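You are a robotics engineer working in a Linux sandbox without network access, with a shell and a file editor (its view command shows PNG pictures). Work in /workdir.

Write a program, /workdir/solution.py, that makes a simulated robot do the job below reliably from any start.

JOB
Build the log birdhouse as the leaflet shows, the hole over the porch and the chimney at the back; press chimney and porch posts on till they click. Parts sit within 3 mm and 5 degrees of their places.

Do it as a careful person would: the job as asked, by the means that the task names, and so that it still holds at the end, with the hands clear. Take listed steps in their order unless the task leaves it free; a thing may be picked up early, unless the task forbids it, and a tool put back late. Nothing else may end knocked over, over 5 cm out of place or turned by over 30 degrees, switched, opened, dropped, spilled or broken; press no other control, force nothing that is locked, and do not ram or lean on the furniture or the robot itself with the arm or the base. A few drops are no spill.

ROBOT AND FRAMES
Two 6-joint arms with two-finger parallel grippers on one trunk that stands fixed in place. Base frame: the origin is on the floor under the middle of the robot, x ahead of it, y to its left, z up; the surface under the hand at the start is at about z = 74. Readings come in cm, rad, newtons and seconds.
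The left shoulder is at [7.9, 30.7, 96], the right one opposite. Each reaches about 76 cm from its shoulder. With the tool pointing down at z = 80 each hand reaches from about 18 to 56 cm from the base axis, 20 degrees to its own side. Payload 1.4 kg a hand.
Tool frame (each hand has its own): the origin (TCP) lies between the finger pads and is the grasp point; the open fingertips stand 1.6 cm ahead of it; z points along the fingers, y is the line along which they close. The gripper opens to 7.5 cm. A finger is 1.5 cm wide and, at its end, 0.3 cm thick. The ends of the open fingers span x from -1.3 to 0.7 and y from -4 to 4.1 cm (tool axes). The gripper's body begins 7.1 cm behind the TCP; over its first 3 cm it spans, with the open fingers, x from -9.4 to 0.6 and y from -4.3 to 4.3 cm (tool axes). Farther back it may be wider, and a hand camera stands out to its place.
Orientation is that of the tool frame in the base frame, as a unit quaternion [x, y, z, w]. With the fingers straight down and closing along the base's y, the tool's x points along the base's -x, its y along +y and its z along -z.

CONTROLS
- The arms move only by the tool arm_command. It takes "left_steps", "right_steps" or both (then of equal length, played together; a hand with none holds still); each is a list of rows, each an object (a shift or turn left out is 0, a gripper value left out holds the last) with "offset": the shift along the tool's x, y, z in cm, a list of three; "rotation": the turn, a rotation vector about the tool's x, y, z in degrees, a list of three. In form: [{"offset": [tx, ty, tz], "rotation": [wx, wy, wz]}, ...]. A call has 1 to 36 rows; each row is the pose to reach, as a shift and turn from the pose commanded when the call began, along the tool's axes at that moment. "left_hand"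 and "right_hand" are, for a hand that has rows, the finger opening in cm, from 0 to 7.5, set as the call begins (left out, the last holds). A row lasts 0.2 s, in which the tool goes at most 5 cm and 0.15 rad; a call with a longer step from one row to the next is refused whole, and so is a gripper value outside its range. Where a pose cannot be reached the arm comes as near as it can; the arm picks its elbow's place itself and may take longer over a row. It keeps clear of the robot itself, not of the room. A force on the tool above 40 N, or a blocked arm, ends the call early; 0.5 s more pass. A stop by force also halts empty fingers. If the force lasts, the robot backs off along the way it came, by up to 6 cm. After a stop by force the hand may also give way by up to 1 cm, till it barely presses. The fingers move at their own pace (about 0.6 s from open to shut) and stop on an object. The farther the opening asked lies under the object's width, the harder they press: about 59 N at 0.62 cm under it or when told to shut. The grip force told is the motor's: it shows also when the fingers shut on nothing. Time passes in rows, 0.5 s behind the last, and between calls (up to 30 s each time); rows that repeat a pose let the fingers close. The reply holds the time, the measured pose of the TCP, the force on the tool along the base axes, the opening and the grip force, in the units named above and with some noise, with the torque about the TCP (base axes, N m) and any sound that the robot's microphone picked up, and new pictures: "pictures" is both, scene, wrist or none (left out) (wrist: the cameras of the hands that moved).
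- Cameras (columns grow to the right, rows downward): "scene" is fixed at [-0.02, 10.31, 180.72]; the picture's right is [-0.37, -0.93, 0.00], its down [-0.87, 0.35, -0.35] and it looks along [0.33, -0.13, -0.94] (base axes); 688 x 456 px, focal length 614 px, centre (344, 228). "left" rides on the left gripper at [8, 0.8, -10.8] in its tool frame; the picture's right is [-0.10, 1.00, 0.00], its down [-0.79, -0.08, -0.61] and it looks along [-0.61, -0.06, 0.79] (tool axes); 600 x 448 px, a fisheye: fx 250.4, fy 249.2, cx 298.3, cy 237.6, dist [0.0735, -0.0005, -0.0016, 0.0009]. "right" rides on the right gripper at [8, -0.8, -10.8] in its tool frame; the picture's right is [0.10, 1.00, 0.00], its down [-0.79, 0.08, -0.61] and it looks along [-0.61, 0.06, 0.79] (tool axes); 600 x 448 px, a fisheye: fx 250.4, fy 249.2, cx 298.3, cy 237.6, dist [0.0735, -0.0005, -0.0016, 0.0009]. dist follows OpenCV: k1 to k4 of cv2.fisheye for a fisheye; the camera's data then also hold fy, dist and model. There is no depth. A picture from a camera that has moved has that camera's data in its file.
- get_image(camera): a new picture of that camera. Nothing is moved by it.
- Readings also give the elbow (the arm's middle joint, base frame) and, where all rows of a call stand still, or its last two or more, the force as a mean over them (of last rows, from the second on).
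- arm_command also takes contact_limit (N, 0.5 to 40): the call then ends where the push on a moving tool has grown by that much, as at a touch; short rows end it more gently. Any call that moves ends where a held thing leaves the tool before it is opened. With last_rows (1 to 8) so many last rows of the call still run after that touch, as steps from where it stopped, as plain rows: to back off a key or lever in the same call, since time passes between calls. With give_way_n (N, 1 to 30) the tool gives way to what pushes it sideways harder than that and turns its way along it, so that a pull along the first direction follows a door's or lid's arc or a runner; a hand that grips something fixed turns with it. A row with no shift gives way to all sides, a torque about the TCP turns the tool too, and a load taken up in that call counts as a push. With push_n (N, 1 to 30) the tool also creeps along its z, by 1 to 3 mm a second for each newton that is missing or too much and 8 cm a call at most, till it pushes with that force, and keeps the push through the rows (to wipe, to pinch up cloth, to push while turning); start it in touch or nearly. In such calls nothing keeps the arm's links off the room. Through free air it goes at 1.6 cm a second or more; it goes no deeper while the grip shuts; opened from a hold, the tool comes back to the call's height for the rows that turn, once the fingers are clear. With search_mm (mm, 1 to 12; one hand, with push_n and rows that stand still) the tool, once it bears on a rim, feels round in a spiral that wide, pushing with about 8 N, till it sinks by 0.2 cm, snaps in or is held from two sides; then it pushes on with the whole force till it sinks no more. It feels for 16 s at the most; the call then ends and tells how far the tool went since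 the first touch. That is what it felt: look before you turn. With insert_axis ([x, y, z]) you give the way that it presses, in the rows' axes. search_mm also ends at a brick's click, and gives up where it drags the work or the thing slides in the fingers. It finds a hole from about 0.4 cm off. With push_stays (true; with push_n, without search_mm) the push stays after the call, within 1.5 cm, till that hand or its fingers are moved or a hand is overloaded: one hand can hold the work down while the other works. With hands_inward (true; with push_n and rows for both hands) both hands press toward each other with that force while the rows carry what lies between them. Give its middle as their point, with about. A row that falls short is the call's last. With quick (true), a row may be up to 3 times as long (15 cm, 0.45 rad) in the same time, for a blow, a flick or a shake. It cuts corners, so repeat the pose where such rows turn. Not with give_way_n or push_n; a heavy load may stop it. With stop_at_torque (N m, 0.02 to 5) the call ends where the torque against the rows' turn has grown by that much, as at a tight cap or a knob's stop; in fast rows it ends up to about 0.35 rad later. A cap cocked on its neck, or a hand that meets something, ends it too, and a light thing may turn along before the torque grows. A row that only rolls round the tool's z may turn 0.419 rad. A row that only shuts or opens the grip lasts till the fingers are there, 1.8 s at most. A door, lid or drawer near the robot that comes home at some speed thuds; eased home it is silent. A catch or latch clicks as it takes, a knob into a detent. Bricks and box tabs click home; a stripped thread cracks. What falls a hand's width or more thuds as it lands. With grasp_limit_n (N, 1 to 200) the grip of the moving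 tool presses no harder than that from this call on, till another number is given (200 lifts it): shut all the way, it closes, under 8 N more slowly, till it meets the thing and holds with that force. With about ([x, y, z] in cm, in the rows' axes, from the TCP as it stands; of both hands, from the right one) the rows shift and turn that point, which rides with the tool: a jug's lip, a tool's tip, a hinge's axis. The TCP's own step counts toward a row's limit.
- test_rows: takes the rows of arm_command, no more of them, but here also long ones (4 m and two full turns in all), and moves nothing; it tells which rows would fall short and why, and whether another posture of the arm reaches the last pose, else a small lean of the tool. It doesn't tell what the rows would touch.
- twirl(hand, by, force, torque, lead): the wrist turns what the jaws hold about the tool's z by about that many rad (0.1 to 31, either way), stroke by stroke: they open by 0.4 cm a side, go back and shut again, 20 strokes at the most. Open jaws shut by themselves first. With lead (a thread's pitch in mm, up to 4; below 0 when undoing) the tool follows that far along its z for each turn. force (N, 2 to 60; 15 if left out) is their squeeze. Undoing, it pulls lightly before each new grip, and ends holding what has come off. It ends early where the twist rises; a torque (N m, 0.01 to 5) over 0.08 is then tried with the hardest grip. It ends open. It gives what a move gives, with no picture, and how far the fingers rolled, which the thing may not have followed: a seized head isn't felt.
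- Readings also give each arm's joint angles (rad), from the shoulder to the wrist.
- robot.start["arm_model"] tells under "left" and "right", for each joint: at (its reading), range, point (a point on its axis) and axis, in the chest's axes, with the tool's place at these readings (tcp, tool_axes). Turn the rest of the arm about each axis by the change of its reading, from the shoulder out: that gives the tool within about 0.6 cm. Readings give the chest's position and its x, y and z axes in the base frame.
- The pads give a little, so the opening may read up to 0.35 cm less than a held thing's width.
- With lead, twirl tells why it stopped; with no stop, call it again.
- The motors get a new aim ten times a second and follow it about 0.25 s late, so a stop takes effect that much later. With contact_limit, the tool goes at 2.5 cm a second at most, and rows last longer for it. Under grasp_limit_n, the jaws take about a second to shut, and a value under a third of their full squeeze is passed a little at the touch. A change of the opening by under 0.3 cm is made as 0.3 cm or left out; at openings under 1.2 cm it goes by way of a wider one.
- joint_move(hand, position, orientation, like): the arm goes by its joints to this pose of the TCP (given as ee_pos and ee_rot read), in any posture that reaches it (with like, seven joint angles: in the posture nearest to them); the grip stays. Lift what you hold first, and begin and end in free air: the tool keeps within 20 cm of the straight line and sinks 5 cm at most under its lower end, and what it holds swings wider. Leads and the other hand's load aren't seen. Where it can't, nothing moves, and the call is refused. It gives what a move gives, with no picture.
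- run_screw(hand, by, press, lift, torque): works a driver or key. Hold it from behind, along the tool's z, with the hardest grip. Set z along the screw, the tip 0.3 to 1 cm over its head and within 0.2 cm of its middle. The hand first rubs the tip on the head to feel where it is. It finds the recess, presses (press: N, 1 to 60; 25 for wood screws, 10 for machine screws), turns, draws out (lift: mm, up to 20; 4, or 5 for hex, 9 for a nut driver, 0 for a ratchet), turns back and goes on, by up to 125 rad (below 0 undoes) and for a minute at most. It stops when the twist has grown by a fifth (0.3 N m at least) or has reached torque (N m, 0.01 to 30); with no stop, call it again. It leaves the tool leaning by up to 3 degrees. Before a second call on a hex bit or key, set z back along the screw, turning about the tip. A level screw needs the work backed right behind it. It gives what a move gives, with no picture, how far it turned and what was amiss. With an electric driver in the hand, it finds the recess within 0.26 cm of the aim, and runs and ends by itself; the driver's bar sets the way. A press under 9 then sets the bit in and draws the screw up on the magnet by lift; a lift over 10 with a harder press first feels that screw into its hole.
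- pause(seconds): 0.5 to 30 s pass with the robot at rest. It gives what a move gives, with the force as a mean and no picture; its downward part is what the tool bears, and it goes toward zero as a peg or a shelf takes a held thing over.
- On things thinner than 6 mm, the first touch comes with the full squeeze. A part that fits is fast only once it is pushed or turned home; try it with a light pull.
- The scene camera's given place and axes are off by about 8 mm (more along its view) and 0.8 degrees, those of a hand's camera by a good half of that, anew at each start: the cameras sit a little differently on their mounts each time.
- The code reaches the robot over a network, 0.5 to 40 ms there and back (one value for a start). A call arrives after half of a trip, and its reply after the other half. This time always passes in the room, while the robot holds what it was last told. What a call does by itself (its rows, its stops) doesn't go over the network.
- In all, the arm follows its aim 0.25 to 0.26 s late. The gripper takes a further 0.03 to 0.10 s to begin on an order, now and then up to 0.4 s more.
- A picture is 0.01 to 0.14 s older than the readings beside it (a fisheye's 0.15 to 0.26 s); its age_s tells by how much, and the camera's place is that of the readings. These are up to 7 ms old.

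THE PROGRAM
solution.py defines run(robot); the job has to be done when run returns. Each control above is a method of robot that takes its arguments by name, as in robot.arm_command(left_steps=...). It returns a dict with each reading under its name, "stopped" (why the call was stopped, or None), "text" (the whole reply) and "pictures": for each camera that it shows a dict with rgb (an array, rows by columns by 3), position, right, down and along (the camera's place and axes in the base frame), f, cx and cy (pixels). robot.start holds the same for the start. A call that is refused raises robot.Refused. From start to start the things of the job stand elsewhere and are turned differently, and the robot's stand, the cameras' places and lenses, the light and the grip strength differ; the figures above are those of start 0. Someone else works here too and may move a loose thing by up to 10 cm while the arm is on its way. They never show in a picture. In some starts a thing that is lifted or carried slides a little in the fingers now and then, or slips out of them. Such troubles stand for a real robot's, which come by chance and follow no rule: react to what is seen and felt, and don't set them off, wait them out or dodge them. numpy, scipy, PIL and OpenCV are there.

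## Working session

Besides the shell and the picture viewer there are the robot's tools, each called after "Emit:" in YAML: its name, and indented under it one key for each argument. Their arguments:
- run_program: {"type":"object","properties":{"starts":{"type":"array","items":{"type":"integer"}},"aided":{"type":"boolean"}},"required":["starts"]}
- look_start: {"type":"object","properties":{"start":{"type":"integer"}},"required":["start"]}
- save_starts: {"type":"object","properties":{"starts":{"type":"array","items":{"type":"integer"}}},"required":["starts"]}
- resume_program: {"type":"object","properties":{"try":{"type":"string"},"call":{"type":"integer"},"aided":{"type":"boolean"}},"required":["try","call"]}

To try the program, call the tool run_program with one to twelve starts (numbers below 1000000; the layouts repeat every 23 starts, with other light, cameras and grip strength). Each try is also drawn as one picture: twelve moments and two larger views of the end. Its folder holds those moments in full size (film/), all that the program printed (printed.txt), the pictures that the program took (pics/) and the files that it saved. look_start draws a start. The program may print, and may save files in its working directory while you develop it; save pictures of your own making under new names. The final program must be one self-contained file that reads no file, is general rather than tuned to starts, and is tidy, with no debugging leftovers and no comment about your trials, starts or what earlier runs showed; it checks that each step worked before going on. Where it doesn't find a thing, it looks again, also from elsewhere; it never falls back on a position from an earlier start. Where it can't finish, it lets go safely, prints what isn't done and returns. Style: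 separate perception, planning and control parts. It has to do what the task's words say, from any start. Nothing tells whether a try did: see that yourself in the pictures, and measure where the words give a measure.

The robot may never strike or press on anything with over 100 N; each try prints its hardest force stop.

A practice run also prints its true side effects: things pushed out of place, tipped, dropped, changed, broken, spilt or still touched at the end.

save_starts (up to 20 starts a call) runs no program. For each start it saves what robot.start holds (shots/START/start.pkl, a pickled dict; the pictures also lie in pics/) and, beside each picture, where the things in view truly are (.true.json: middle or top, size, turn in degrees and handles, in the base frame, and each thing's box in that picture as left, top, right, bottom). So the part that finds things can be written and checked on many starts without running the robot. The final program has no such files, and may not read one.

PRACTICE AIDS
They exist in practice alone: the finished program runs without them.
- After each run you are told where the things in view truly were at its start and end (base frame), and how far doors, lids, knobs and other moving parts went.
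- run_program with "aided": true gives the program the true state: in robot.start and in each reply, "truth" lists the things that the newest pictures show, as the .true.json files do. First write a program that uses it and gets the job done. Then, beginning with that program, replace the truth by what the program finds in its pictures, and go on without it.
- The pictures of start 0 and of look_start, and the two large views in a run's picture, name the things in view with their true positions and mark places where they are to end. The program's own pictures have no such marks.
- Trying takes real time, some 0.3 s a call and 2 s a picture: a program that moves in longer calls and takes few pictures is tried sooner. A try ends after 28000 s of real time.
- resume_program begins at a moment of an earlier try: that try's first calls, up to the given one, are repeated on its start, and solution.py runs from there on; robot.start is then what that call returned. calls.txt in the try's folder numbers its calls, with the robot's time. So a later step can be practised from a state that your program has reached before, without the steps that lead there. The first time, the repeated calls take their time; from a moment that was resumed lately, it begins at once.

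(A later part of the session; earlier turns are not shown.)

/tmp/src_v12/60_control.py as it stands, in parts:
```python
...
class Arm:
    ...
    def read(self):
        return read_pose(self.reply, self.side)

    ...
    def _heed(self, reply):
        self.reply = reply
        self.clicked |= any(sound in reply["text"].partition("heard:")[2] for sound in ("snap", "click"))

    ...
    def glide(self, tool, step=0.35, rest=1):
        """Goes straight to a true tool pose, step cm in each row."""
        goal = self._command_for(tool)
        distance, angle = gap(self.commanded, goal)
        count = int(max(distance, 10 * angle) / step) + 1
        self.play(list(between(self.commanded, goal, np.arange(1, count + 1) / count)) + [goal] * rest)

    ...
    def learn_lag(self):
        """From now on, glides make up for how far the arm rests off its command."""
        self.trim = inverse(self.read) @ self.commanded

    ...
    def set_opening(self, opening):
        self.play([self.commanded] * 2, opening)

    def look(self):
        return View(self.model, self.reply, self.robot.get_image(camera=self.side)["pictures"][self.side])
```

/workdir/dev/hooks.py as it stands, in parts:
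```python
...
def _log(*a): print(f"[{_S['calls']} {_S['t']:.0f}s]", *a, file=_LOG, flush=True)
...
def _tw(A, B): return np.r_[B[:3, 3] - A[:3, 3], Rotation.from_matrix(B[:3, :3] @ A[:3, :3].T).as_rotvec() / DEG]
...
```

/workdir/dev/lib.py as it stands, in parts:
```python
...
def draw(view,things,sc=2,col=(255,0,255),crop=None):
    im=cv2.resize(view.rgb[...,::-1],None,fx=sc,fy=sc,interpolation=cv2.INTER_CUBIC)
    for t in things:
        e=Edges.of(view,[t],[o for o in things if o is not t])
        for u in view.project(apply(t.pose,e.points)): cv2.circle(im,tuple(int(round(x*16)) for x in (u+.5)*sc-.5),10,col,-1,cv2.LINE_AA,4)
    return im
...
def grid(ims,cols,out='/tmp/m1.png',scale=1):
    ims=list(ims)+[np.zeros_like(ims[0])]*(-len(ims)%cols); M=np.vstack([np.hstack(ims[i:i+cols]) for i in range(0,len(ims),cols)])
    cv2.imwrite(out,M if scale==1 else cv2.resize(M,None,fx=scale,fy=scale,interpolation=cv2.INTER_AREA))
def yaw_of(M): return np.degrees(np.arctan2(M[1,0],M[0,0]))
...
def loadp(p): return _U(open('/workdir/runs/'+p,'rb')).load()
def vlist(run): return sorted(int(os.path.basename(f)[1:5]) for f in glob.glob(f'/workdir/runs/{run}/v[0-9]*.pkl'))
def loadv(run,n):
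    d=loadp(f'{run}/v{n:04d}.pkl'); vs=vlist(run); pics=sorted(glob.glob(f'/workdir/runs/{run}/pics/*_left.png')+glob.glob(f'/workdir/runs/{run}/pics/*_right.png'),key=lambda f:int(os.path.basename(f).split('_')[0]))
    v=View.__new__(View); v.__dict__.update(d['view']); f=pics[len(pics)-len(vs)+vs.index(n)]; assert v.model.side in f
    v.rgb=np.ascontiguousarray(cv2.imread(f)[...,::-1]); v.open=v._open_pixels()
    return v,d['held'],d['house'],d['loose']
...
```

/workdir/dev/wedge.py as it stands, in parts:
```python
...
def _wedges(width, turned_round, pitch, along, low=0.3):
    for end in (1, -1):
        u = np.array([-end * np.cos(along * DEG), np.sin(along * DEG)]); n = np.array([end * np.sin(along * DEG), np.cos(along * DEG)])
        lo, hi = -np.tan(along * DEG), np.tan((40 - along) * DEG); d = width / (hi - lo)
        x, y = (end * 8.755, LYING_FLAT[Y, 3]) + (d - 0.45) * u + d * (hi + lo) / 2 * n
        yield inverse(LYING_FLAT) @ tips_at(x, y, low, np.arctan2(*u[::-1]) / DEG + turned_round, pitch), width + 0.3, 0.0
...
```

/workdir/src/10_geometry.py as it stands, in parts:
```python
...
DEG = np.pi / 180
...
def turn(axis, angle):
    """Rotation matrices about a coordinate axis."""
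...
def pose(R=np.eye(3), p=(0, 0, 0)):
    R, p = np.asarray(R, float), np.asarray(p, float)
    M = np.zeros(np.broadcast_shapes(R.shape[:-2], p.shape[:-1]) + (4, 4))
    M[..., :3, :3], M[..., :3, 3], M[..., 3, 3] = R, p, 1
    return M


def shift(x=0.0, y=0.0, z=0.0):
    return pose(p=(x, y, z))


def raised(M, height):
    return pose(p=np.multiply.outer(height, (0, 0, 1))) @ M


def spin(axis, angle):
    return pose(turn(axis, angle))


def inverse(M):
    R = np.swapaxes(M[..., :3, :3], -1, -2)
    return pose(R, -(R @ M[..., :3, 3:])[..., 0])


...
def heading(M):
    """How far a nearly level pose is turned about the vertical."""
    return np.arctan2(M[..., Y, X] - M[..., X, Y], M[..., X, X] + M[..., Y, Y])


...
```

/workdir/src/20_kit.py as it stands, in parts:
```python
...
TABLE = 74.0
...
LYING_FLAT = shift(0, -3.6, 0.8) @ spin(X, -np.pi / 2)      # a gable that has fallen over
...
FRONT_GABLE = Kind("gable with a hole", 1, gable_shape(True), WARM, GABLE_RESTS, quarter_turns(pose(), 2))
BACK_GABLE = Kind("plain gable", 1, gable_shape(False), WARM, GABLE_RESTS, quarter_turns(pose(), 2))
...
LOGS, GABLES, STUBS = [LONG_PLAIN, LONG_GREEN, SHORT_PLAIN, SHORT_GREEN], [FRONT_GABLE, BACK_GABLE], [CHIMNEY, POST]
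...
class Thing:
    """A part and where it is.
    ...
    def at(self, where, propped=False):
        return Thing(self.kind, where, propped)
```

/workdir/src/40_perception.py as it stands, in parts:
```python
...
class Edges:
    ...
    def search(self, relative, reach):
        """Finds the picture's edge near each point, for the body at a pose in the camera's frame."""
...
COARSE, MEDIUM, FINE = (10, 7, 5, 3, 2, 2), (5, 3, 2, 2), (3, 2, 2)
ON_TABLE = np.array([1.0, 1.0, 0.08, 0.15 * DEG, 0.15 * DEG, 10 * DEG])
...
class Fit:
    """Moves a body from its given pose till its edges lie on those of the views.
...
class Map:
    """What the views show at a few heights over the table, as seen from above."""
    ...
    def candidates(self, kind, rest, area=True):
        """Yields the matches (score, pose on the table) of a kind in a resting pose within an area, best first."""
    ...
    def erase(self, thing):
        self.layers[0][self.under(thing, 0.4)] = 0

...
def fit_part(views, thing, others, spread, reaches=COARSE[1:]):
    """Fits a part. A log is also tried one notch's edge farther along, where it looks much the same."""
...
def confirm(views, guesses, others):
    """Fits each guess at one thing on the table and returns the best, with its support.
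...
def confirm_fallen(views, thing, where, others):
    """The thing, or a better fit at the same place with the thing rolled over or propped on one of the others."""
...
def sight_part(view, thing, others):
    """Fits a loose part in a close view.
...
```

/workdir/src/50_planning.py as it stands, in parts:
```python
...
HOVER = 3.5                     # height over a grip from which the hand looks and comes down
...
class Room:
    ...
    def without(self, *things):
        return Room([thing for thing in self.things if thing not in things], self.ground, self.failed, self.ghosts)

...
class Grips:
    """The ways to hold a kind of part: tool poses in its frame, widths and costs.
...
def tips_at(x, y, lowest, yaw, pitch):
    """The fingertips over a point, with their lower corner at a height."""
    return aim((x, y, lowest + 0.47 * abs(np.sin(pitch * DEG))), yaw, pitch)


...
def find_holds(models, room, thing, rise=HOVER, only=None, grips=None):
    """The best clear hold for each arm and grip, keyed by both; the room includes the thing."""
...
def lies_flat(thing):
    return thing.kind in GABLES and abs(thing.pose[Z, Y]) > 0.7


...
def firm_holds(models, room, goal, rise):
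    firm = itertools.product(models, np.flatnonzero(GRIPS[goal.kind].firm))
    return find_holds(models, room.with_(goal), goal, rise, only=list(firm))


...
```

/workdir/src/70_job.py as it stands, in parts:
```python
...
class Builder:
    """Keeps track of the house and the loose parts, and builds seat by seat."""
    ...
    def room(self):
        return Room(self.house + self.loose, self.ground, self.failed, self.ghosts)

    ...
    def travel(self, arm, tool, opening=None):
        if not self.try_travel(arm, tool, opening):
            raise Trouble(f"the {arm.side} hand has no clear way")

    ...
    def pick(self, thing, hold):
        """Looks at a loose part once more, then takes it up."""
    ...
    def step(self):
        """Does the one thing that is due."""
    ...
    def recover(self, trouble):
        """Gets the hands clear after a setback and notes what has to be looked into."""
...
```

```bash
cd /workdir; cat > dev/across.py <<'EOF'
exec(open('/workdir/dev/wedge.py').read().split("def _experiment")[0])
def _across(pitch):
    for yaw in (0, 180):
        yield inverse(LYING_FLAT) @ tips_at(0, LYING_FLAT[Y, 3] + 3.67, 0.3, yaw, pitch), 5.8, 0.0
def _experiment(b):
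    g = next(t for t in b.loose if t.kind is KIND)
    try: b.pick(g, min(firm_holds(b.models[:1], b.room.without(g), g, HOVER).values(), key=lambda h: h.cost))
    except Trouble as t: b.recover(t)
    b.step()
    for mode, pitch, side, bias, force in TRIALS:
        g = next(t for t in b.loose if lies_flat(t))
        takes = find_holds(b.models[:1], b.room.without(g), g, grips=Grips(_across(pitch) if mode == 'across' else _wedges(3.6, 180, pitch, 20)))
        if not takes: _log('EXP', mode, pitch, side, bias, force, 'no hold'); continue
        hold = min(takes.values(), key=lambda h: h.cost); arm = b.arms[hold.model]; w = []
        try:
            b.travel(arm, raised(hold.tool, HOVER), hold.opening)
            fit = sight_part(arm.look(), hold.thing, b.room.without(g).things)
            tool = fit.pose @ shift(z=bias) @ hold.grip; start = fit.pose @ shift(2.8 * side, 0, -0.45) @ hold.grip if mode == 'across' else tool
            arm.glide(raised(start, 1.8), step=0.6); arm.learn_lag(); arm.glide(raised(start, 0.6)); arm.learn_lag(); arm.glide(start)
            if mode == 'across':
                arm.glide(fit.pose @ shift(1.6 * side, 0, bias) @ hold.grip, step=0.25); arm.glide(tool, step=0.25)
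            for f in force:
                arm._heed(arm.robot.arm_command(left_steps=[{}] * 8, left_hand=0.0, grasp_limit_n=f)); w.append(arm.opening)
                if w[-1] < 1: break
            if w[-1] > 1:
                arm.glide(raised(tool, 2.0), step=0.8, rest=3); w.append(arm.opening)
                arm.glide(raised(tool, 5.0) @ spin(X, 0.5), step=0.8, rest=3); w.append(arm.opening); arm.look()
                arm.glide(raised(tool, 2.0), step=0.8); w.append(arm.opening); arm.glide(tool, step=0.6)
        except Trouble as t: _log('EXP fail', t)
        arm.set_opening(hold.opening); arm.glide(raised(tool, HOVER), step=1)
        before = g.pose
        b.loose.remove(g); b.leads.append(g.middle); b.search([]); g = next(t for t in b.loose if lies_flat(t))
        _log('EXP', mode, pitch, side, bias, force, 'widths', w, 'sup', round(fit.support, 2), 'moved', _tw(before, g.pose))
    return False
KIND = FRONT_GABLE
TRIALS = [('across', 20, 1, 0.25, (200,)), ('across', 20, -1, 0.25, (200,)), ('across', 0, 1, 0.0, (200,)), ('across', 35, -1, 0.5, (200,)), ('across', 10, 1, 0.4, (200,)),
          ('wedge', 0, 0, 0, (7, 25, 200)), ('wedge', 6, 0, 0, (7, 25, 200)), ('wedge', 0, 0, 0, (7, 200))]
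Builder.advance = _experiment
EOF
./build dev 040_start70/ck0512.pkl across
```

```text
3261 solution.py
```

Emit:
resume_program:
  try: "040_start70"
  call: 512

```text
start 70: the program ran to its end; ended at 872 s after 45 calls; force stops 0; side effects: none; picture: runs/058_start70/film.png
truly, at the start (base frame, cm): birdhouse floor middle [52.0, -2.3, 79.4], turned -96.0 degrees; long plain log middle [35.5, 0.8, 75.0], turned -108.0 degrees; long plain log middle [56.8, 11.8, 75.0], turned 0.0 degrees; short plain log middle [37.8, -16.3, 75.0], turned -10.0 degrees; short plain log middle [38.0, -21.5, 75.0], turned 0.0 degrees; long plain log middle [36.7, 11.1, 75.0], turned 1.0 degrees; long plain log middle [57.5, 15.5, 75.0], turned 0.0 degrees; short green log middle [38.5, -26.7, 75.0], turned -11.0 degrees; short green log middle [52.8, -37.9, 75.0], turned 2.0 degrees; long green log middle [38.2, 16.6, 75.0], turned 12.0 degrees; long green log middle [59.7, 29.3, 75.0], turned -8.0 degrees; short plain log middle [36.3, -32.2, 75.0], turned 7.0 degrees; short plain log middle [37.4, -39.5, 75.0], turned 28.0 degrees; long plain log middle [38.4, 23.7, 75.0], turned -6.0 degrees; long plain log middle [57.1, 22.8, 75.0], turned 1.0 degrees; gable with a hole middle [41.7, 31.2, 77.7], turned -4.0 degrees
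truly, at the end (base frame, cm): birdhouse floor middle [48.6, -3.9, 79.4], turned 158.0 degrees; long plain log middle [46.2, -9.9, 76.6], turned 158.0 degrees; long plain log middle [46.2, -10.0, 82.6], turned -23.0 degrees; short plain log middle [42.6, -4.0, 81.6], turned 67.0 degrees; short plain log middle [42.6, -4.0, 77.6], turned 67.0 degrees; long plain log middle [46.1, -10.0, 78.6], turned -23.0 degrees; long plain log middle [49.2, -2.2, 78.6], turned -23.0 degrees; short green log middle [52.8, -8.2, 79.6], turned 68.0 degrees; short green log middle [42.6, -4.0, 79.6], turned 68.0 degrees; long green log middle [46.0, -10.0, 80.6], turned -23.0 degrees; long green log middle [49.3, -2.2, 80.6], turned -23.0 degrees; short plain log middle [52.8, -8.2, 77.6], turned 68.0 degrees; short plain log middle [52.8, -8.3, 81.6], turned 67.0 degrees; long plain log middle [49.2, -2.2, 82.6], turned -23.0 degrees; long plain log middle [49.3, -2.2, 76.6], turned -23.0 degrees; gable with a hole middle [41.0, 24.0, 74.8], turned -5.0 degrees
Not in place: 1 x plain gable.
Not in place: 1 x gable with a hole.
Not in place: 1 x roof.
Not in place: 1 x chimney.
Not in place: 2 x porch post.
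    ~~~~~~~~~~~~~~~^^
  File "solution.py", line 3255, in _experiment
    b.loose.remove(g); b.leads.append(g.middle); b.search([]); g = next(t for t in b.loose if lies_flat(t))
                                                                   ~~~~^^^^^^^^^^^^^^^^^^^^^^^^^^^^^^^^^^^^
StopIteration

todo 6 calls 557 cpu 12
```

```bash
cd /workdir; r=$(ls -d runs/*_start70 | tail -1); echo $r; grep "EXP\|TROUBLE" $r/log.txt | cut -c1-220; tail -5 $r/log.txt
```

```text
runs/058_start70
[525 816s] TROUBLE Trouble PRACTICE DROP of gable with a hole at [40.44 16.27 89.96]
    b.loose.remove(g); b.leads.append(g.middle); b.search([]); g = next(t for t in b.loose if lies_flat(t))
                                                                   ~~~~^^^^^^^^^^^^^^^^^^^^^^^^^^^^^^^^^^^^
StopIteration

[557 872s] END todo 6
```

```bash
cd /workdir; sed -n '14,70p' runs/058_start70/log.txt | cut -c1-200;  cat > /tmp/t.py <<'EOF'
from lib import *
run='058_start70'; ims=[]
print(vlist(run))
for n in vlist(run)[2:8]:
    v,held,house,loose=loadv(run,n)
    th=[t for t in loose if t.kind in GABLES]+([held.at(v.tool@held.pose)] if held else [])
    ims.append(draw(v,th,sc=1))
grid(ims,3)
EOF
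./py /tmp/t.py; sed -n 395,505p src/40_perception.py; sed -n 573,600p src/40_perception.py
```

```text
[527 818s]      glide miss [-0.01 -0.05  0.02  0.   -0.    0.  ] F [-1.5, 1.0, -0.9]
[527 818s] STEP 14
[527 818s]  look_at [40.58 18.19 75.  ] (22,)
[529 821s]    cmd left 11 {'left_hand': 7.5} w 7.45 F [-0.2, 0.8, -0.4]  
[530 821s]    look left [43.11 16.58 84.62]
[532 825s]    cmd left 18 {'left_hand': 7.5} w 7.45 F [-0.1, -0.2, -1.4]  
[533 825s]    look left [41.27 18.07 84.88]
[533 825s]   find  2 views {'gable with a hole': 1} found 1 doubt [] 1.3s
[535 830s]    cmd left 15 {'left_hand': 7.5} w 7.45 F [0.6, -0.9, -0.8]  
[536 830s]    look left [40.33 23.59 79.45]
[537 832s]      glide miss [ 0.03 -0.1   0.14  0.2  -0.09  0.28] F [-1.0, 0.2, 0.2]
[538 834s]      glide miss [-0.07  0.03 -0.01 -0.34 -0.07 -0.04] F [-0.5, -0.1, 0.3]
[539 835s]      glide miss [-0.05 -0.05 -0.    0.29  0.23 -0.17] F [-0.4, 0.2, -0.5]
[540 837s]      glide miss [ 0.05 -0.04 -0.18  0.22  0.35  0.06] F [0.8, 0.2, 0.1]
[541 839s]      glide miss [-0.01  0.04 -0.15  0.25  0.44 -0.05] F [1.5, 0.1, -0.6]
[542 841s]    cmd left 8 {'left_hand': 0.0, 'grasp_limit_n': 200} w 7.22 F [-1.2, 0.0, 0.1]  
[543 843s]      glide miss [ 0.03  0.03 -0.26  0.13  0.36 -0.07] F [0.1, -0.9, -0.9]
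[544 846s]      glide miss [ 0.1  -0.04 -0.1   0.67  0.05 -0.32] F [-0.2, -0.3, -0.6]
[545 846s]    look left [40.41 23.99 81.19]
[546 848s]      glide miss [ 0.04  0.03 -0.09  0.18  0.23 -0.41] F [-1.3, 0.7, 0.3]
[547 849s]      glide miss [ 0.04  0.05  0.    0.18  0.21 -0.41] F [0.2, -0.2, 1.1]
[548 850s]    cmd left 2 {'left_hand': 7.5} w 7.5 F [-0.9, 0.2, 0.6]  
[549 852s]      glide miss [ 0.05 -0.01 -0.16  0.19  0.38 -0.41] F [0.2, -0.3, -1.2]
[549 852s]  look_at [40.74 23.68 74.8 ] (22,)
[551 854s]    cmd left 6 {'left_hand': 7.5} w 7.5 F [-0.1, -0.4, 0.9]  
[552 854s]    look left [43.56 22.54 84.36]
[554 858s]    cmd left 18 {'left_hand': 7.5} w 7.5 F [1.5, -1.1, -0.9]  
[555 858s]    look left [41.34 23.7  84.63]
[555 858s]   find  2 views {'gable with a hole': 1} found 0 doubt [('plain gable', [40.0, 24.0], 0.61), ('plain gable', [40.0, 24.0], 0.61), ('plain gable', [62.0, -57.0], 0.65)] 4.9s
[555 858s]  look_at [ 61.76 -57.46  74.8 ] (22,)
[555 858s]   find  2 views {'gable with a hole': 1} found 0 doubt [('plain gable', [40.0, 24.0], 0.61), ('plain gable', [40.0, 24.0], 0.61), ('plain gable', [62.0, -57.0], 0.65)] 5.0s
[557 872s] Traceback (most recent call last):
  File "solution.py", line 3220, in run
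    try: _run(_S['robot'])
         ~~~~^^^^^^^^^^^^^
  File "solution.py", line 3097, in run
    if not builder.advance():
           ~~~~~~~~~~~~~~~^^
  File "solution.py", line 3255, in _experiment
    b.loose.remove(g); b.leads.append(g.middle); b.search([]); g = next(t for t in b.loose if lies_flat(t))
                                                                   ~~~~^^^^^^^^^^^^^^^^^^^^^^^^^^^^^^^^^^^^
StopIteration

[557 872s] END todo 6
[515, 530, 533, 536, 545, 552, 555]
        self.layers = [self._layer(views, masks, TABLE + height) for height in heights]

    @staticmethod
    def _mask(view, others):
        mask = view.open.copy()
        for piece in (apply(thing.pose, p) for thing in others for p in thing.shape.pieces):
            if apply(inverse(view.camera), piece)[:, Z].min() > 0:
                cv2.fillConvexPoly(mask, cv2.convexHull(view.project(piece).round().astype(np.int32)), 0)
        return mask

    def _layer(self, views, masks, z):
        points = np.insert(self.cells, Z, z, axis=-1)
        total, weights = 0.7e-3, 1e-3
        for view, mask in zip(views, masks):
            pixels, offset = view.project(points), view.eye - points
            weight = (sample(mask, pixels) * (30 / norm(offset)) ** 2 * unit(offset)[..., Z] ** 2)[..., None]
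            total, weights = total + weight * view.colours_at(pixels), weights + weight
        return ramp(total / weights, 0.45, 0.92).astype(np.float32)

    def candidates(self, kind, rest, area=True):
        """Yields the matches (score, pose on the table) of a kind in a resting pose within an area, best first."""
        reach = int(kind.hull.radius / self.CELL) + 4
        grid = np.stack(np.meshgrid(*[np.arange(-reach, reach + 1) * self.CELL] * 2, indexing="ij"), -1)
        yaws = np.arange(0, np.pi, (15 if kind.hull.radius < 4 else 6) * DEG)
        scores = np.array([self._match(kind, spin(Z, yaw) @ rest, grid) for yaw in yaws])
        best = np.where(area, scores.max(0), -1)
        while True:
            cell = np.unravel_index(best.argmax(), best.shape)
            where = pose(turn(Z, yaws[scores[:, cell[0], cell[1]].argmax()]), np.r_[self.cells[cell], TABLE])
            yield best[cell], where
            best[self.under(Thing(kind, where @ rest), 1.2)] = -1

    def under(self, thing, margin):
        """Mask of the cells that a thing stands on."""
        points = np.insert(self.cells.reshape(-1, 2), Z, TABLE + self.heights[0], axis=1)
        near = thing.kind.hull.distance(apply(inverse(thing.pose), points), margin + 0.1) < margin
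        return near.reshape(self.cells.shape[:2])

    def erase(self, thing):
        self.layers[0][self.under(thing, 0.4)] = 0

    def _match(self, kind, where, grid):
        distances = [kind.hull.distance(apply(inverse(where), np.insert(grid.reshape(-1, 2), Z, z, axis=1)), 3)
                     .reshape(grid.shape[:2]) for z in self.heights]
        inside = [(d < -0.1) / (np.array(distances) < -0.1).sum() for d in distances]
        around = [(d > 0.35) & (distances[0] < 1.1) for d in distances]
        shares = np.array([0.7, 0.2, 0.1][:len(self.heights)])
        score = 0
        for layer, body, ring, share in zip(self.layers, inside, around, shares / shares.sum()):
            for channel, kernel in ((kind.colour, body), (SOLID, -share * ring / ring.sum())):
                if kernel.any():
                    score = score + cv2.filter2D(layer[..., channel], -1, kernel, borderType=cv2.BORDER_CONSTANT)
        return score


class Ground:
    """The table top: how far it surely reaches, where foreign things stand, and where a part may stray to."""

    FOREIGN_HEIGHT = 22.0

    def __init__(self, views, things):
        chart = Map(views, things, heights=(0.3,))
        self.origin, self.size = chart.cells[0, 0], chart.cells.shape[:2]
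        feet = np.vstack([apply(thing.pose, thing.shape.corners) for thing in things])[:, :2]
        sides = ConvexHull(np.vstack([feet, feet + (40, 0)])).equations
        self.inside = -(chart.cells @ sides[:, :2].T + sides[:, 2]).max(-1)
        solid = (chart.layers[0][..., SOLID] > 0.65) & (self.field(things) > 0.8)
        solid = (solid & (chart.cells[..., X] > feet[:, X].min() + 1)).astype(np.uint8)
        solid = cv2.morphologyEx(solid, cv2.MORPH_OPEN, np.ones((2, 2)))
        self.foreign = self._distances(1 - solid) - self._distances(solid)
        self.stray_area = (self.inside > -14) & (self.foreign > 0.6) | (len(things) <= len(SEATS))
        _, _, stats, centres = cv2.connectedComponentsWithStats(solid)
        areas, places = stats[1:, cv2.CC_STAT_AREA] * Map.CELL ** 2, self.origin + centres[1:, ::-1] * Map.CELL
        self.blobs = [(area, np.r_[place, TABLE + 1]) for area, place in zip(areas, places) if area > 2]

    @staticmethod
    def _distances(mask):
        return np.minimum(cv2.distanceTransform(mask, cv2.DIST_L2, 5) * Map.CELL, 50)

    def _cells(self, points):
        return ((points[..., :2] - self.origin) / Map.CELL).round().astype(np.int32)

    def field(self, things):
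        """Each cell's distance from the things, as seen from above."""
        free = np.ones(self.size, np.uint8)
        for thing in things:
            corners = self._cells(apply(thing.pose, thing.shape.corners))
            cv2.fillConvexPoly(free, cv2.convexHull(np.ascontiguousarray(corners[:, ::-1])), 0)
        return self._distances(free)

    def lookup(self, field, points):
        return field[tuple(np.moveaxis(np.clip(self._cells(points), 0, np.array(self.size) - 1), -1, 0))]

    def from_foreign(self, points):
        return np.maximum(self.lookup(self.foreign, points), points[..., Z] - TABLE - self.FOREIGN_HEIGHT)


def rest_of(thing):
    """The way of resting on the table that is nearest to the thing's pose."""
    rests = np.array(list(itertools.chain(*thing.kind.rests)))[:, None] @ thing.kind.symmetries
    return max(rests.reshape(-1, 4, 4), key=lambda rest: rest[Z, :3] @ thing.pose[Z, :3])


def level(thing):
    """The pose of the thing resting on the table that is nearest to its own."""
    rest = rest_of(thing)
    flat = thing.pose @ inverse(rest)
    return pose(turn(Z, heading(flat)), (flat[X, 3], flat[Y, 3], TABLE)) @ rest


def overlap(a, b):
def settle_details(views, thing, wanted, others):
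    """Tells which gable it is and which way round the roof stands; False if the views leave that open."""
    others = [other for other in others if other is not thing]
    if thing.kind in GABLES:
        kinds = [kind for kind in GABLES if wanted[kind]]
        if len(kinds) > 1:
            hole = entrance_evidence(views, thing, others)
            if hole is None:
                return False
            kinds = [FRONT_GABLE if hole > 0.4 else BACK_GABLE]
        thing.kind, thing.shape = kinds[0], kinds[0].shape
    elif thing.kind is ROOF:
        peg = peg_evidence(views, thing, others)
        thing.pose = thing.pose @ HALF_TURN if peg < 0 else thing.pose
        return abs(peg) > 0.15
    return True


def peg_evidence(views, roof, others):
    """How much brighter the place of the roof's light peg looks than the same place at the other end."""
    ends = np.array([[(0, end * CHIMNEY_Y + y, RIDGE + 0.6) for y in (-0.15, 0, 0.15)] for end in (1, -1)])
    contrasts = []
    for view in best_views(views, roof, others, 6):
        points = apply(Fit([view], [roof], others, NEARBY, FINE).pose, ends.reshape(-1, 3))
        if view.shows(points).all():
            here, there = view.tones_at(view.project(points).reshape(2, 3, 2))[..., 0].mean(1)
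            contrasts.append(np.log((here + 10) / (there + 10)))
    return np.mean(contrasts) if contrasts else 0.0
```

View /tmp/m1.png

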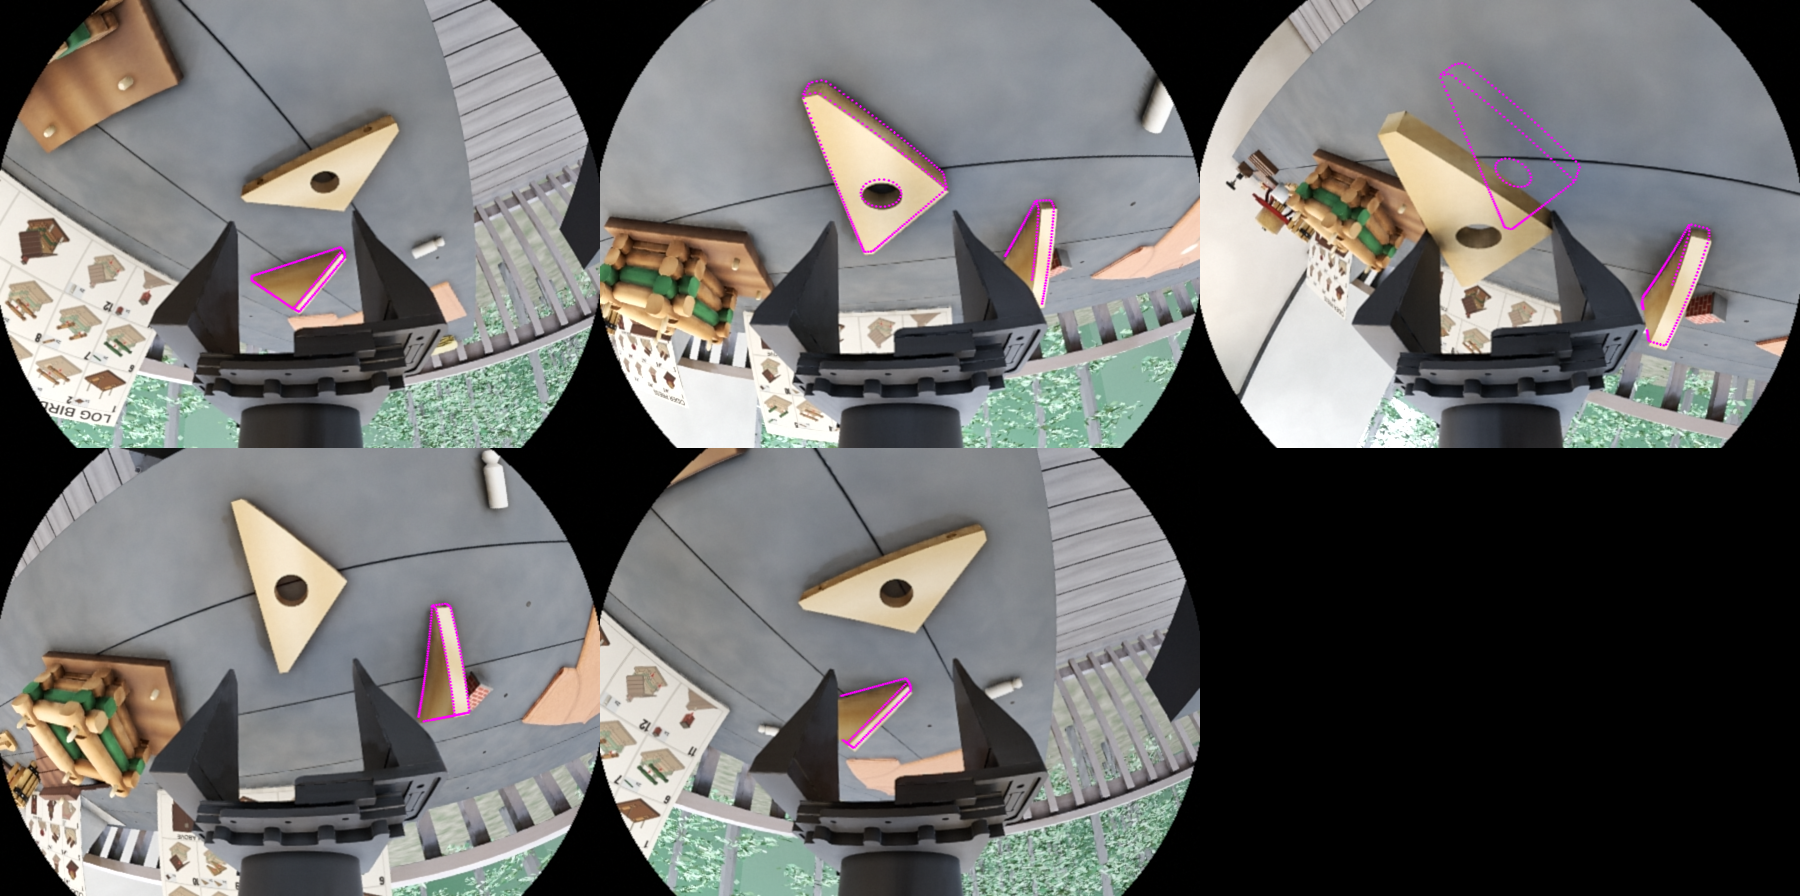

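```bash
cd /workdir; sed -n 600,720p src/40_perception.py; cat > /tmp/t.py <<'EOF'
from lib import *
run='058_start70'
b,n=loadp('040_start70/ck0512.pkl')
vs=[loadv(run,n) for n in (552,555)]
views=[v[0] for v in vs]; known=vs[0][2]+vs[0][3]
chart=Map(views,known)
for t in known: chart.erase(t)
for rests in BACK_GABLE.rests:
    for score,where in itertools.islice(chart.candidates(BACK_GABLE,rests[0],b.ground.stray_area),2):
        t=confirm(views,[Thing(BACK_GABLE,where@r) for r in rests],known)
        t2=confirm_fallen(views,t,where,known)
        print(round(score,2),where[:2,3],round(heading(where)/DEG),t.support,t.middle,round(yaw_of(t.pose)),t2.support,t2.middle,t2.pose[2,:3])
EOF
./py /tmp/t.py
```

```text
    return np.mean(contrasts) if contrasts else 0.0


def entrance_evidence(views, gable, others):
    """How much of an entrance hole's rim the views confirm on a gable; None if none shows its face."""
    trial, scores = Thing(FRONT_GABLE, gable.pose), []
    for view in views:
        if abs(unit(view.eye - gable.middle) @ gable.pose[:3, Y]) > 0.35 and norm(view.eye - gable.middle) < 50:
            fit = Fit([view], [trial], others, NEARBY, FINE)
            for edges in fit.edges if fit.support > 0.4 else ():
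                on_rim = norm(edges.points[:, [X, Z]] - (0, 2.8)) < 1.5
                if on_rim.sum() > 18:
                    scores.append(edges.agreement(fit.relative(edges))[on_rim].mean())
    return np.median(scores) if scores else None


def fit_part(views, thing, others, spread, reaches=COARSE[1:]):
    """Fits a part. A log is also tried one notch's edge farther along, where it looks much the same."""
    best = Fit(views, [thing], others, spread, reaches, restarts=3)
    if thing.kind in LOGS and best.support < 0.93:
        shifted = [Fit(views, [thing.at(best.pose @ shift(x))], others, spread) for x in (1.1, -1.1)]
        best = max([best] + shifted, key=lambda fit: fit.support)
    return best


def support_for(views, thing, others):
    """How well the views confirm a thing, when each camera may be a little off."""
    fits = [sight_part(view, thing, others) if thing.kind in STUBS else
            Fit([view], [thing], others, NEARBY * 1.3, MEDIUM, restarts=6) for view in views]
    return sum(fit.support * fit.count for fit in fits) / (sum(fit.count for fit in fits) + 1)


def other_length(views, log, others):
    """The log of the other length, flush with this one at one end, if the views show rather that; else None."""
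    kind = next(kind for kind in LOGS if kind.colour == log.kind.colour and kind is not log.kind)
    extra = LONG_SHAPE.high[X] - SHORT_SHAPE.high[X]
    fit = max((Fit(views, [Thing(kind, log.pose @ shift(x))], others) for x in (extra, -extra)),
              key=lambda fit: fit.support)
    rival = Thing(kind, fit.pose if log.propped else level(Thing(kind, fit.pose)))
    return rival if fit.support > 0.5 and support_for(views, rival, others) > support_for(views, log, others) else None


def confirm_chimney(views, guesses, others):
    fit = BrickMatch(best_views(views, guesses[0], others, 3), guesses[0], others)
    thing = guesses[0].at(fit.pose)
    thing.support = fit.support
    return thing


def confirm_post(views, guesses, others):
    """Fits a post in each of its best views alone, as they may disagree by more than it is thick."""
    chosen = best_views(views, guesses[0], others, 3)
    fits = [max((sight_part(view, guess, others) for guess in guesses), key=lambda fit: fit.support) for view in chosen]
    thing = guesses[0].at(level(guesses[0].at(fits[0].pose)) if fits else guesses[0].pose)
    agreeing = [fit.support * (norm(thing.at(fit.pose).middle - thing.middle) < 1.8) for fit in fits]
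    coloured = fits and colour_share(chosen[:1], thing, others) > 0.4
    thing.support = min(agreeing[0], max(agreeing[1:], default=0.7) + 0.05) if coloured else 0
    return thing


def confirm(views, guesses, others):
    """Fits each guess at one thing on the table and returns the best, with its support.

    A tall thing hides the table behind it, so it may stand nearer than it seemed, or merge with what stands there.
    """
    chosen, height = best_views(views, guesses[0], others, 3), guesses[0].middle[Z] - TABLE
    nearer = unit(sum((view.eye - guesses[0].middle) * (1, 1, 0) for view in chosen) + np.zeros(3))
    offsets = [step * nearer for step in np.arange(0, 0.7 * height, 1.3)]
    offsets += [radius * turn(Z, angle) @ nearer for radius in np.arange(2, 0.8 * height, 2)
                for angle in np.linspace(0, 2 * np.pi, int(3 * radius), endpoint=False)[1:]]
    spread, fits = ON_TABLE * np.r_[0.7, 0.7, 1, 1, 1, 0.7], []
    for offset in offsets:
        if not fits or max(fit.support for fit in fits) < 0.66:
            starts = (guess.at(pose(p=offset) @ guess.pose) for guess in guesses)
            fits += [fit_part(chosen, start, others, spread) for start in starts]
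    best = max(fits, key=lambda fit: fit.support + 0.05 * fit.pose[Z, Z])
    thing = guesses[0].at(level(guesses[0].at(best.pose)))
    return rate(chosen, thing, others, best.support)


def confirm_fallen(views, thing, where, others):
    """The thing, or a better fit at the same place with the thing rolled over or propped on one of the others."""
    guesses = [thing.at(where @ rest) for rest in itertools.chain(*thing.kind.rests)]
    if thing.kind in LOGS:
        thing = max(thing, confirm(views, guesses[1:], others), key=lambda t: t.support)
    if thing.support < 0.8 and touching(guesses[0], others, 0.5):
        thing = max(thing, confirm_propped(views, guesses, others), key=lambda t: t.support)
    return thing


def confirm_propped(views, guesses, others):
    """Like confirm, for a thing that may rest on one of the others; that takes two near views."""
    chosen = [view for view in best_views(views, guesses[0], others, 3) if norm(view.eye - guesses[0].middle) < 40]
    fits = [Fit(chosen, [guess.at(raised(guess.pose, rise))], others, PROPPED, (20, 14) + COARSE, restarts=9)
            for guess in guesses for rise in (0.8, 2.0)]
    best = max(fits, key=lambda fit: fit.support)
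    best = fit_part(chosen, guesses[0].at(best.pose), others, PROPPED, MEDIUM)
    thing = guesses[0].at(best.pose)
    thing.propped = thing.middle[Z] > thing.at(level(thing)).middle[Z] + 0.4 and touching(thing, others, 0.6)
    return rate(chosen, thing, others, best.support * thing.propped * (len(chosen) > 1))


def rate(views, thing, others, support):
    """Gives a thing the support of its fit, unless its colour or its length is wrong."""
    thing.support = support if colour_share(views, thing, others) > 0.4 else 0
    if 0.4 < thing.support < 0.8:
        thing.support = max(thing.support, support_for(views, thing, others) - 0.05)
    if thing.kind in LOGS and 0.5 < thing.support < 0.92 and other_length(views, thing, others):
        thing.support = 0
    return thing


def register(view, things):
    """Corrects a view's camera pose, from scratch, by the known things; tells whether that worked."""
    view.wobble = np.zeros(6)
    view.place()
    near = sorted((t for t in things if view.shows(t.middle[None])[0]), key=lambda t: norm(t.middle - view.eye))[:7]
    if len(near) < 2:
        return False
    fit = Fit([view], near, [t for t in things if t not in near], NEARBY * 2, COARSE[1:], restarts=6)
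    if fit.support > 0.6:
0.66 [40.8 21.2] 174 0.3168756411645228 [40.74 21.52 77.67] 176 0.3168756411645228 [40.74 21.52 77.67] [0. 0. 1.]
0.53 [37.6 24. ] 36 0.18604257132166255 [37.69 24.25 77.67] 35 0.18604257132166255 [37.69 24.25 77.67] [0. 0. 1.]
0.8 [40.4 24. ] 0 0.6062912242674846 [39.86 23.9  74.8 ] -5 0.6062912242674846 [39.86 23.9  74.8 ] [ 0. -1.  0.]
0.45 [63.2 55.2] 162 0.21693793787274368 [65.32 55.03 74.8 ] 164 0.21693793787274368 [65.32 55.03 74.8 ] [ 0. -1.  0.]
0.86 [40.8 24. ] 174 0.6062568733378235 [39.86 23.9  74.8 ] -5 0.6062568733378235 [39.86 23.9  74.8 ] [ 0. -1.  0.]
0.37 [61.6 56. ] 0 0.2887655020610136 [61.61 56.49 74.8 ] -176 0.2887655020610136 [61.61 56.49 74.8 ] [ 0. -1.  0.]
```

```bash
cd /workdir; cat > /tmp/t.py <<'EOF'
from lib import *
run='058_start70'
vs=[loadv(run,n) for n in (552,555)]
views=[v[0] for v in vs]; known=vs[0][2]+vs[0][3]
t=Thing(BACK_GABLE,pose(turn(Z,-6*DEG),(40.8,24,TABLE))@LYING_FLAT)
spread=ON_TABLE * np.r_[0.7, 0.7, 1, 1, 1, 0.7]; print(ON_TABLE,COARSE,MEDIUM)
f=fit_part(views,t,known,spread); print(f.support,f.count,t.at(f.pose).middle)
for x in (1.1,-1.1):
    g=Fit(views,[t.at(f.pose@shift(x))],known,spread); print(x,g.support,t.at(g.pose).middle)
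for r in (3,6,12):
    g=Fit(views,[t],known,spread,COARSE[1:],restarts=r); print(r,g.support,t.at(g.pose).middle)
for v in views:
    g=Fit([v],[t],known,spread,COARSE[1:],restarts=6); print(g.support,t.at(g.pose).middle,g.pose[:3,2])
grid([draw(v,[t.at(f.pose)],sc=1.5) for v in views],2)
EOF
./py /tmp/t.py; sed -n 195,300p src/40_perception.py;  sed -n 752,775p src/40_perception.py
```

```text
[1.   1.   0.08 0.   0.   0.17] (10, 7, 5, 3, 2, 2) (5, 3, 2, 2)
0.45771798929940233 324 [39.86 23.9  74.76]
1.1 0.42184443765246543 [40.73 23.85 74.83]
-1.1 0.3087526063450465 [38.34 24.03 74.72]
3 0.45771798929940233 [39.86 23.9  74.76]
6 0.4474383137238804 [40.66 23.84 74.8 ]
12 0.4474383137238804 [40.66 23.84 74.8 ]
0.9355104419741251 [40.72 23.92 74.97] [0.08 1.   0.  ]
0.9805205272094226 [40.73 24.27 75.12] [0.08 1.   0.  ]


class Mortar(Edges):
    """The pale joints between a chimney's bricks, which show its distance and tilt better than its outline does."""

    @classmethod
    def of(cls, view, body, others):
        eye = apply(inverse(body[0].pose), view.eye)
        faces = turn(Z, np.arange(4) * np.pi / 2)
        faces = [face for face in faces if unit(eye - BRICK_FACE * face[:, X]) @ face[:, X] > 0.35]
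        lines = np.array([MORTAR_LINES @ face.T for face in faces]).reshape(-1, 2, 3)
        lines = lines[view.shows(apply(body[0].pose, lines[:, 0]))]
        return cls(view, lines[:, 0], lines[:, 1])

    def _slopes(self, pixels, along, offsets):
        def paleness(across):
            lines = pixels[:, None] + (offsets[1:-1, None] + across) * self.normals[:, None]
            return sum(self.view.tones_at(lines + side * along[:, None]) for side in (-1, 0, 1)) @ (1, -0.3, 0)

        return np.maximum(paleness(0) - (paleness(-2.5) + paleness(2.5)) / 2, 0)


COARSE, MEDIUM, FINE = (10, 7, 5, 3, 2, 2), (5, 3, 2, 2), (3, 2, 2)
ON_TABLE = np.array([1.0, 1.0, 0.08, 0.15 * DEG, 0.15 * DEG, 10 * DEG])
FREE = np.array([1.0, 1.0, 1.0, 3 * DEG, 3 * DEG, 5 * DEG])
PROPPED = np.array([1.2, 1.2, 0.8, 6 * DEG, 6 * DEG, 8 * DEG])
NEARBY = np.array([0.3, 0.3, 0.2, 0.4 * DEG, 0.4 * DEG, 1 * DEG])
PLAY = np.array([0.07, 0.07, 0.04, 0.12 * DEG, 0.12 * DEG, 0.3 * DEG])
IN_HAND = np.array([0.25, 0.05, 0.25, 0.7 * DEG, 2 * DEG, 0.7 * DEG])
SLID = np.array([0.9, 0.07, 0.6, 1 * DEG, 12 * DEG, 1 * DEG])
WOBBLE = np.array([0.04] * 3 + [0.07 * DEG] * 3)


class Fit:
    """Moves a body from its given pose till its edges lie on those of the views.

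    The spread tells how far it may be off, along and about the axes of a frame.
    The support is the share of its expected edges that the pictures confirm.
    While that is poor, the fit starts again from other poses.
    """

    def __init__(self, views, body, others=(), spread=ON_TABLE, reaches=MEDIUM, frame=None, restarts=0,
                 enough=0.82, finder=Edges):
        self.start = body[0].pose
        into_axes = adjoint(inverse(pose(p=self.start[:3, 3]) if frame is None else frame) @ self.start)
        self.prior = into_axes.T / spread ** 2 @ into_axes
        self.edges = [e for e in (finder.of(view, body, others) for view in views) if len(e.points) >= 8]
        self.count = sum(len(edges.points) for edges in self.edges)
        best = self._descend(self.start, reaches)
        if restarts and self.edges:
            best = self._descend(self._improve(best, restarts, enough)[1], (2,))
        self.support, self.pose = best

    def _improve(self, best, restarts, enough):
        """Tries steps that move the edges by a few pixels, and now and then a fresh start."""
        jacobian = np.vstack([edges.jacobian(self.relative(edges)) for edges in self.edges])
        visible = jacobian.T @ jacobian / len(jacobian)
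        near, far = (np.linalg.cholesky(np.linalg.inv(m)) for m in (2 * self.prior + visible / 6, 1.5 * self.prior))
        for number, kick in enumerate(np.random.default_rng(0).normal(size=(restarts, 6))):
            if best[0] > enough:
                break
            if number % 3 == 2:
                result = self._descend(self.start @ from_twist(far @ kick), COARSE)
            else:
                result = self._descend(best[1] @ from_twist(near @ kick), MEDIUM)
            best = max(best, result, key=self._merit)
        return best

    def _merit(self, result):
        support, where = result
        offset = to_twist(inverse(self.start) @ where)
        return support - 0.03 * np.log1p(offset @ self.prior @ offset / 4)

    def _descend(self, start, reaches):
        self.pose = start
        for reach in reaches:
            for edges in self.edges:
                edges.search(self.relative(edges), reach)
            for _ in range(2):
                stiffness, pull = self.prior, -self.prior @ to_twist(inverse(self.start) @ self.pose)
                for edges in self.edges:
                    matrix, vector = self._equations(edges, 0.4 * reach, shaky=len(self.edges) > 1)
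                    stiffness, pull = stiffness + matrix, pull + vector
                self.pose = self.pose @ from_twist(np.linalg.solve(stiffness, pull))
        confirmed = sum(edges.weights @ edges.agreement(self.relative(edges)) for edges in self.edges)
        return confirmed / (sum(edges.weights.sum() for edges in self.edges) + 5), self.pose

    def relative(self, edges):
        return inverse(edges.view.camera) @ self.pose

    def _equations(self, edges, tolerance, shaky):
        matrix, vector = edges.equations(self.relative(edges), tolerance)
        if not shaky:
            return matrix, vector
        carry = adjoint(inverse(self.relative(edges)))
        soften = np.linalg.inv(np.eye(6) + matrix @ (carry * WOBBLE ** 2) @ carry.T)
        return soften @ matrix, soften @ vector


class RedPatch:
    """The brick red that one view shows about a chimney's place, on a level grid through its middle."""

    BRICKS, CAP = (Shape([piece], step=2) for piece in CHIMNEY_SHAPE.pieces)

    def __init__(self, view, chimney, others):
        offsets = np.array(list(itertools.product(np.arange(-6.5, 6.6, 0.2), repeat=2)))
def complements(eye, other, chimney):
    """Whether an eye sees a chimney from another side than the other one, and one of them sees an end of it."""
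    apart = unit(eye - chimney.middle) @ unit(other - chimney.middle) < 0.8
    return apart and (end_on(other, chimney) or end_on(eye + (0, 0, 4), chimney))


def sight_part(view, thing, others):
    """Fits a loose part in a close view.

    A log may also have rolled over; a post may have turned, or lie the other way round, which shows on its side.
    """
    def fit(guess):
        return fit_part([view], guess, others, NEARBY * (2, 2, 0.8, 1, 1, 4), COARSE)

    if thing.kind is CHIMNEY:
        return BrickMatch([view], thing, others)
    best = fit(thing)
    if thing.kind in LOGS:
        flat = level(thing) @ inverse(rest_of(thing))
        rests = sorted((min(rest @ thing.kind.symmetries, key=lambda r: gap(flat @ r, thing.pose)[1])
                        for rest in itertools.chain(*LOG_RESTS)), key=lambda r: gap(flat @ r, thing.pose)[1])
        for rest, aside in itertools.product(rests, (0.0, 0.8, -0.8)):
            other = fit(thing.at(flat @ shift(y=aside) @ rest)) if best.support < 0.8 else best
            best = other if other.support > best.support + 0.04 else best
```

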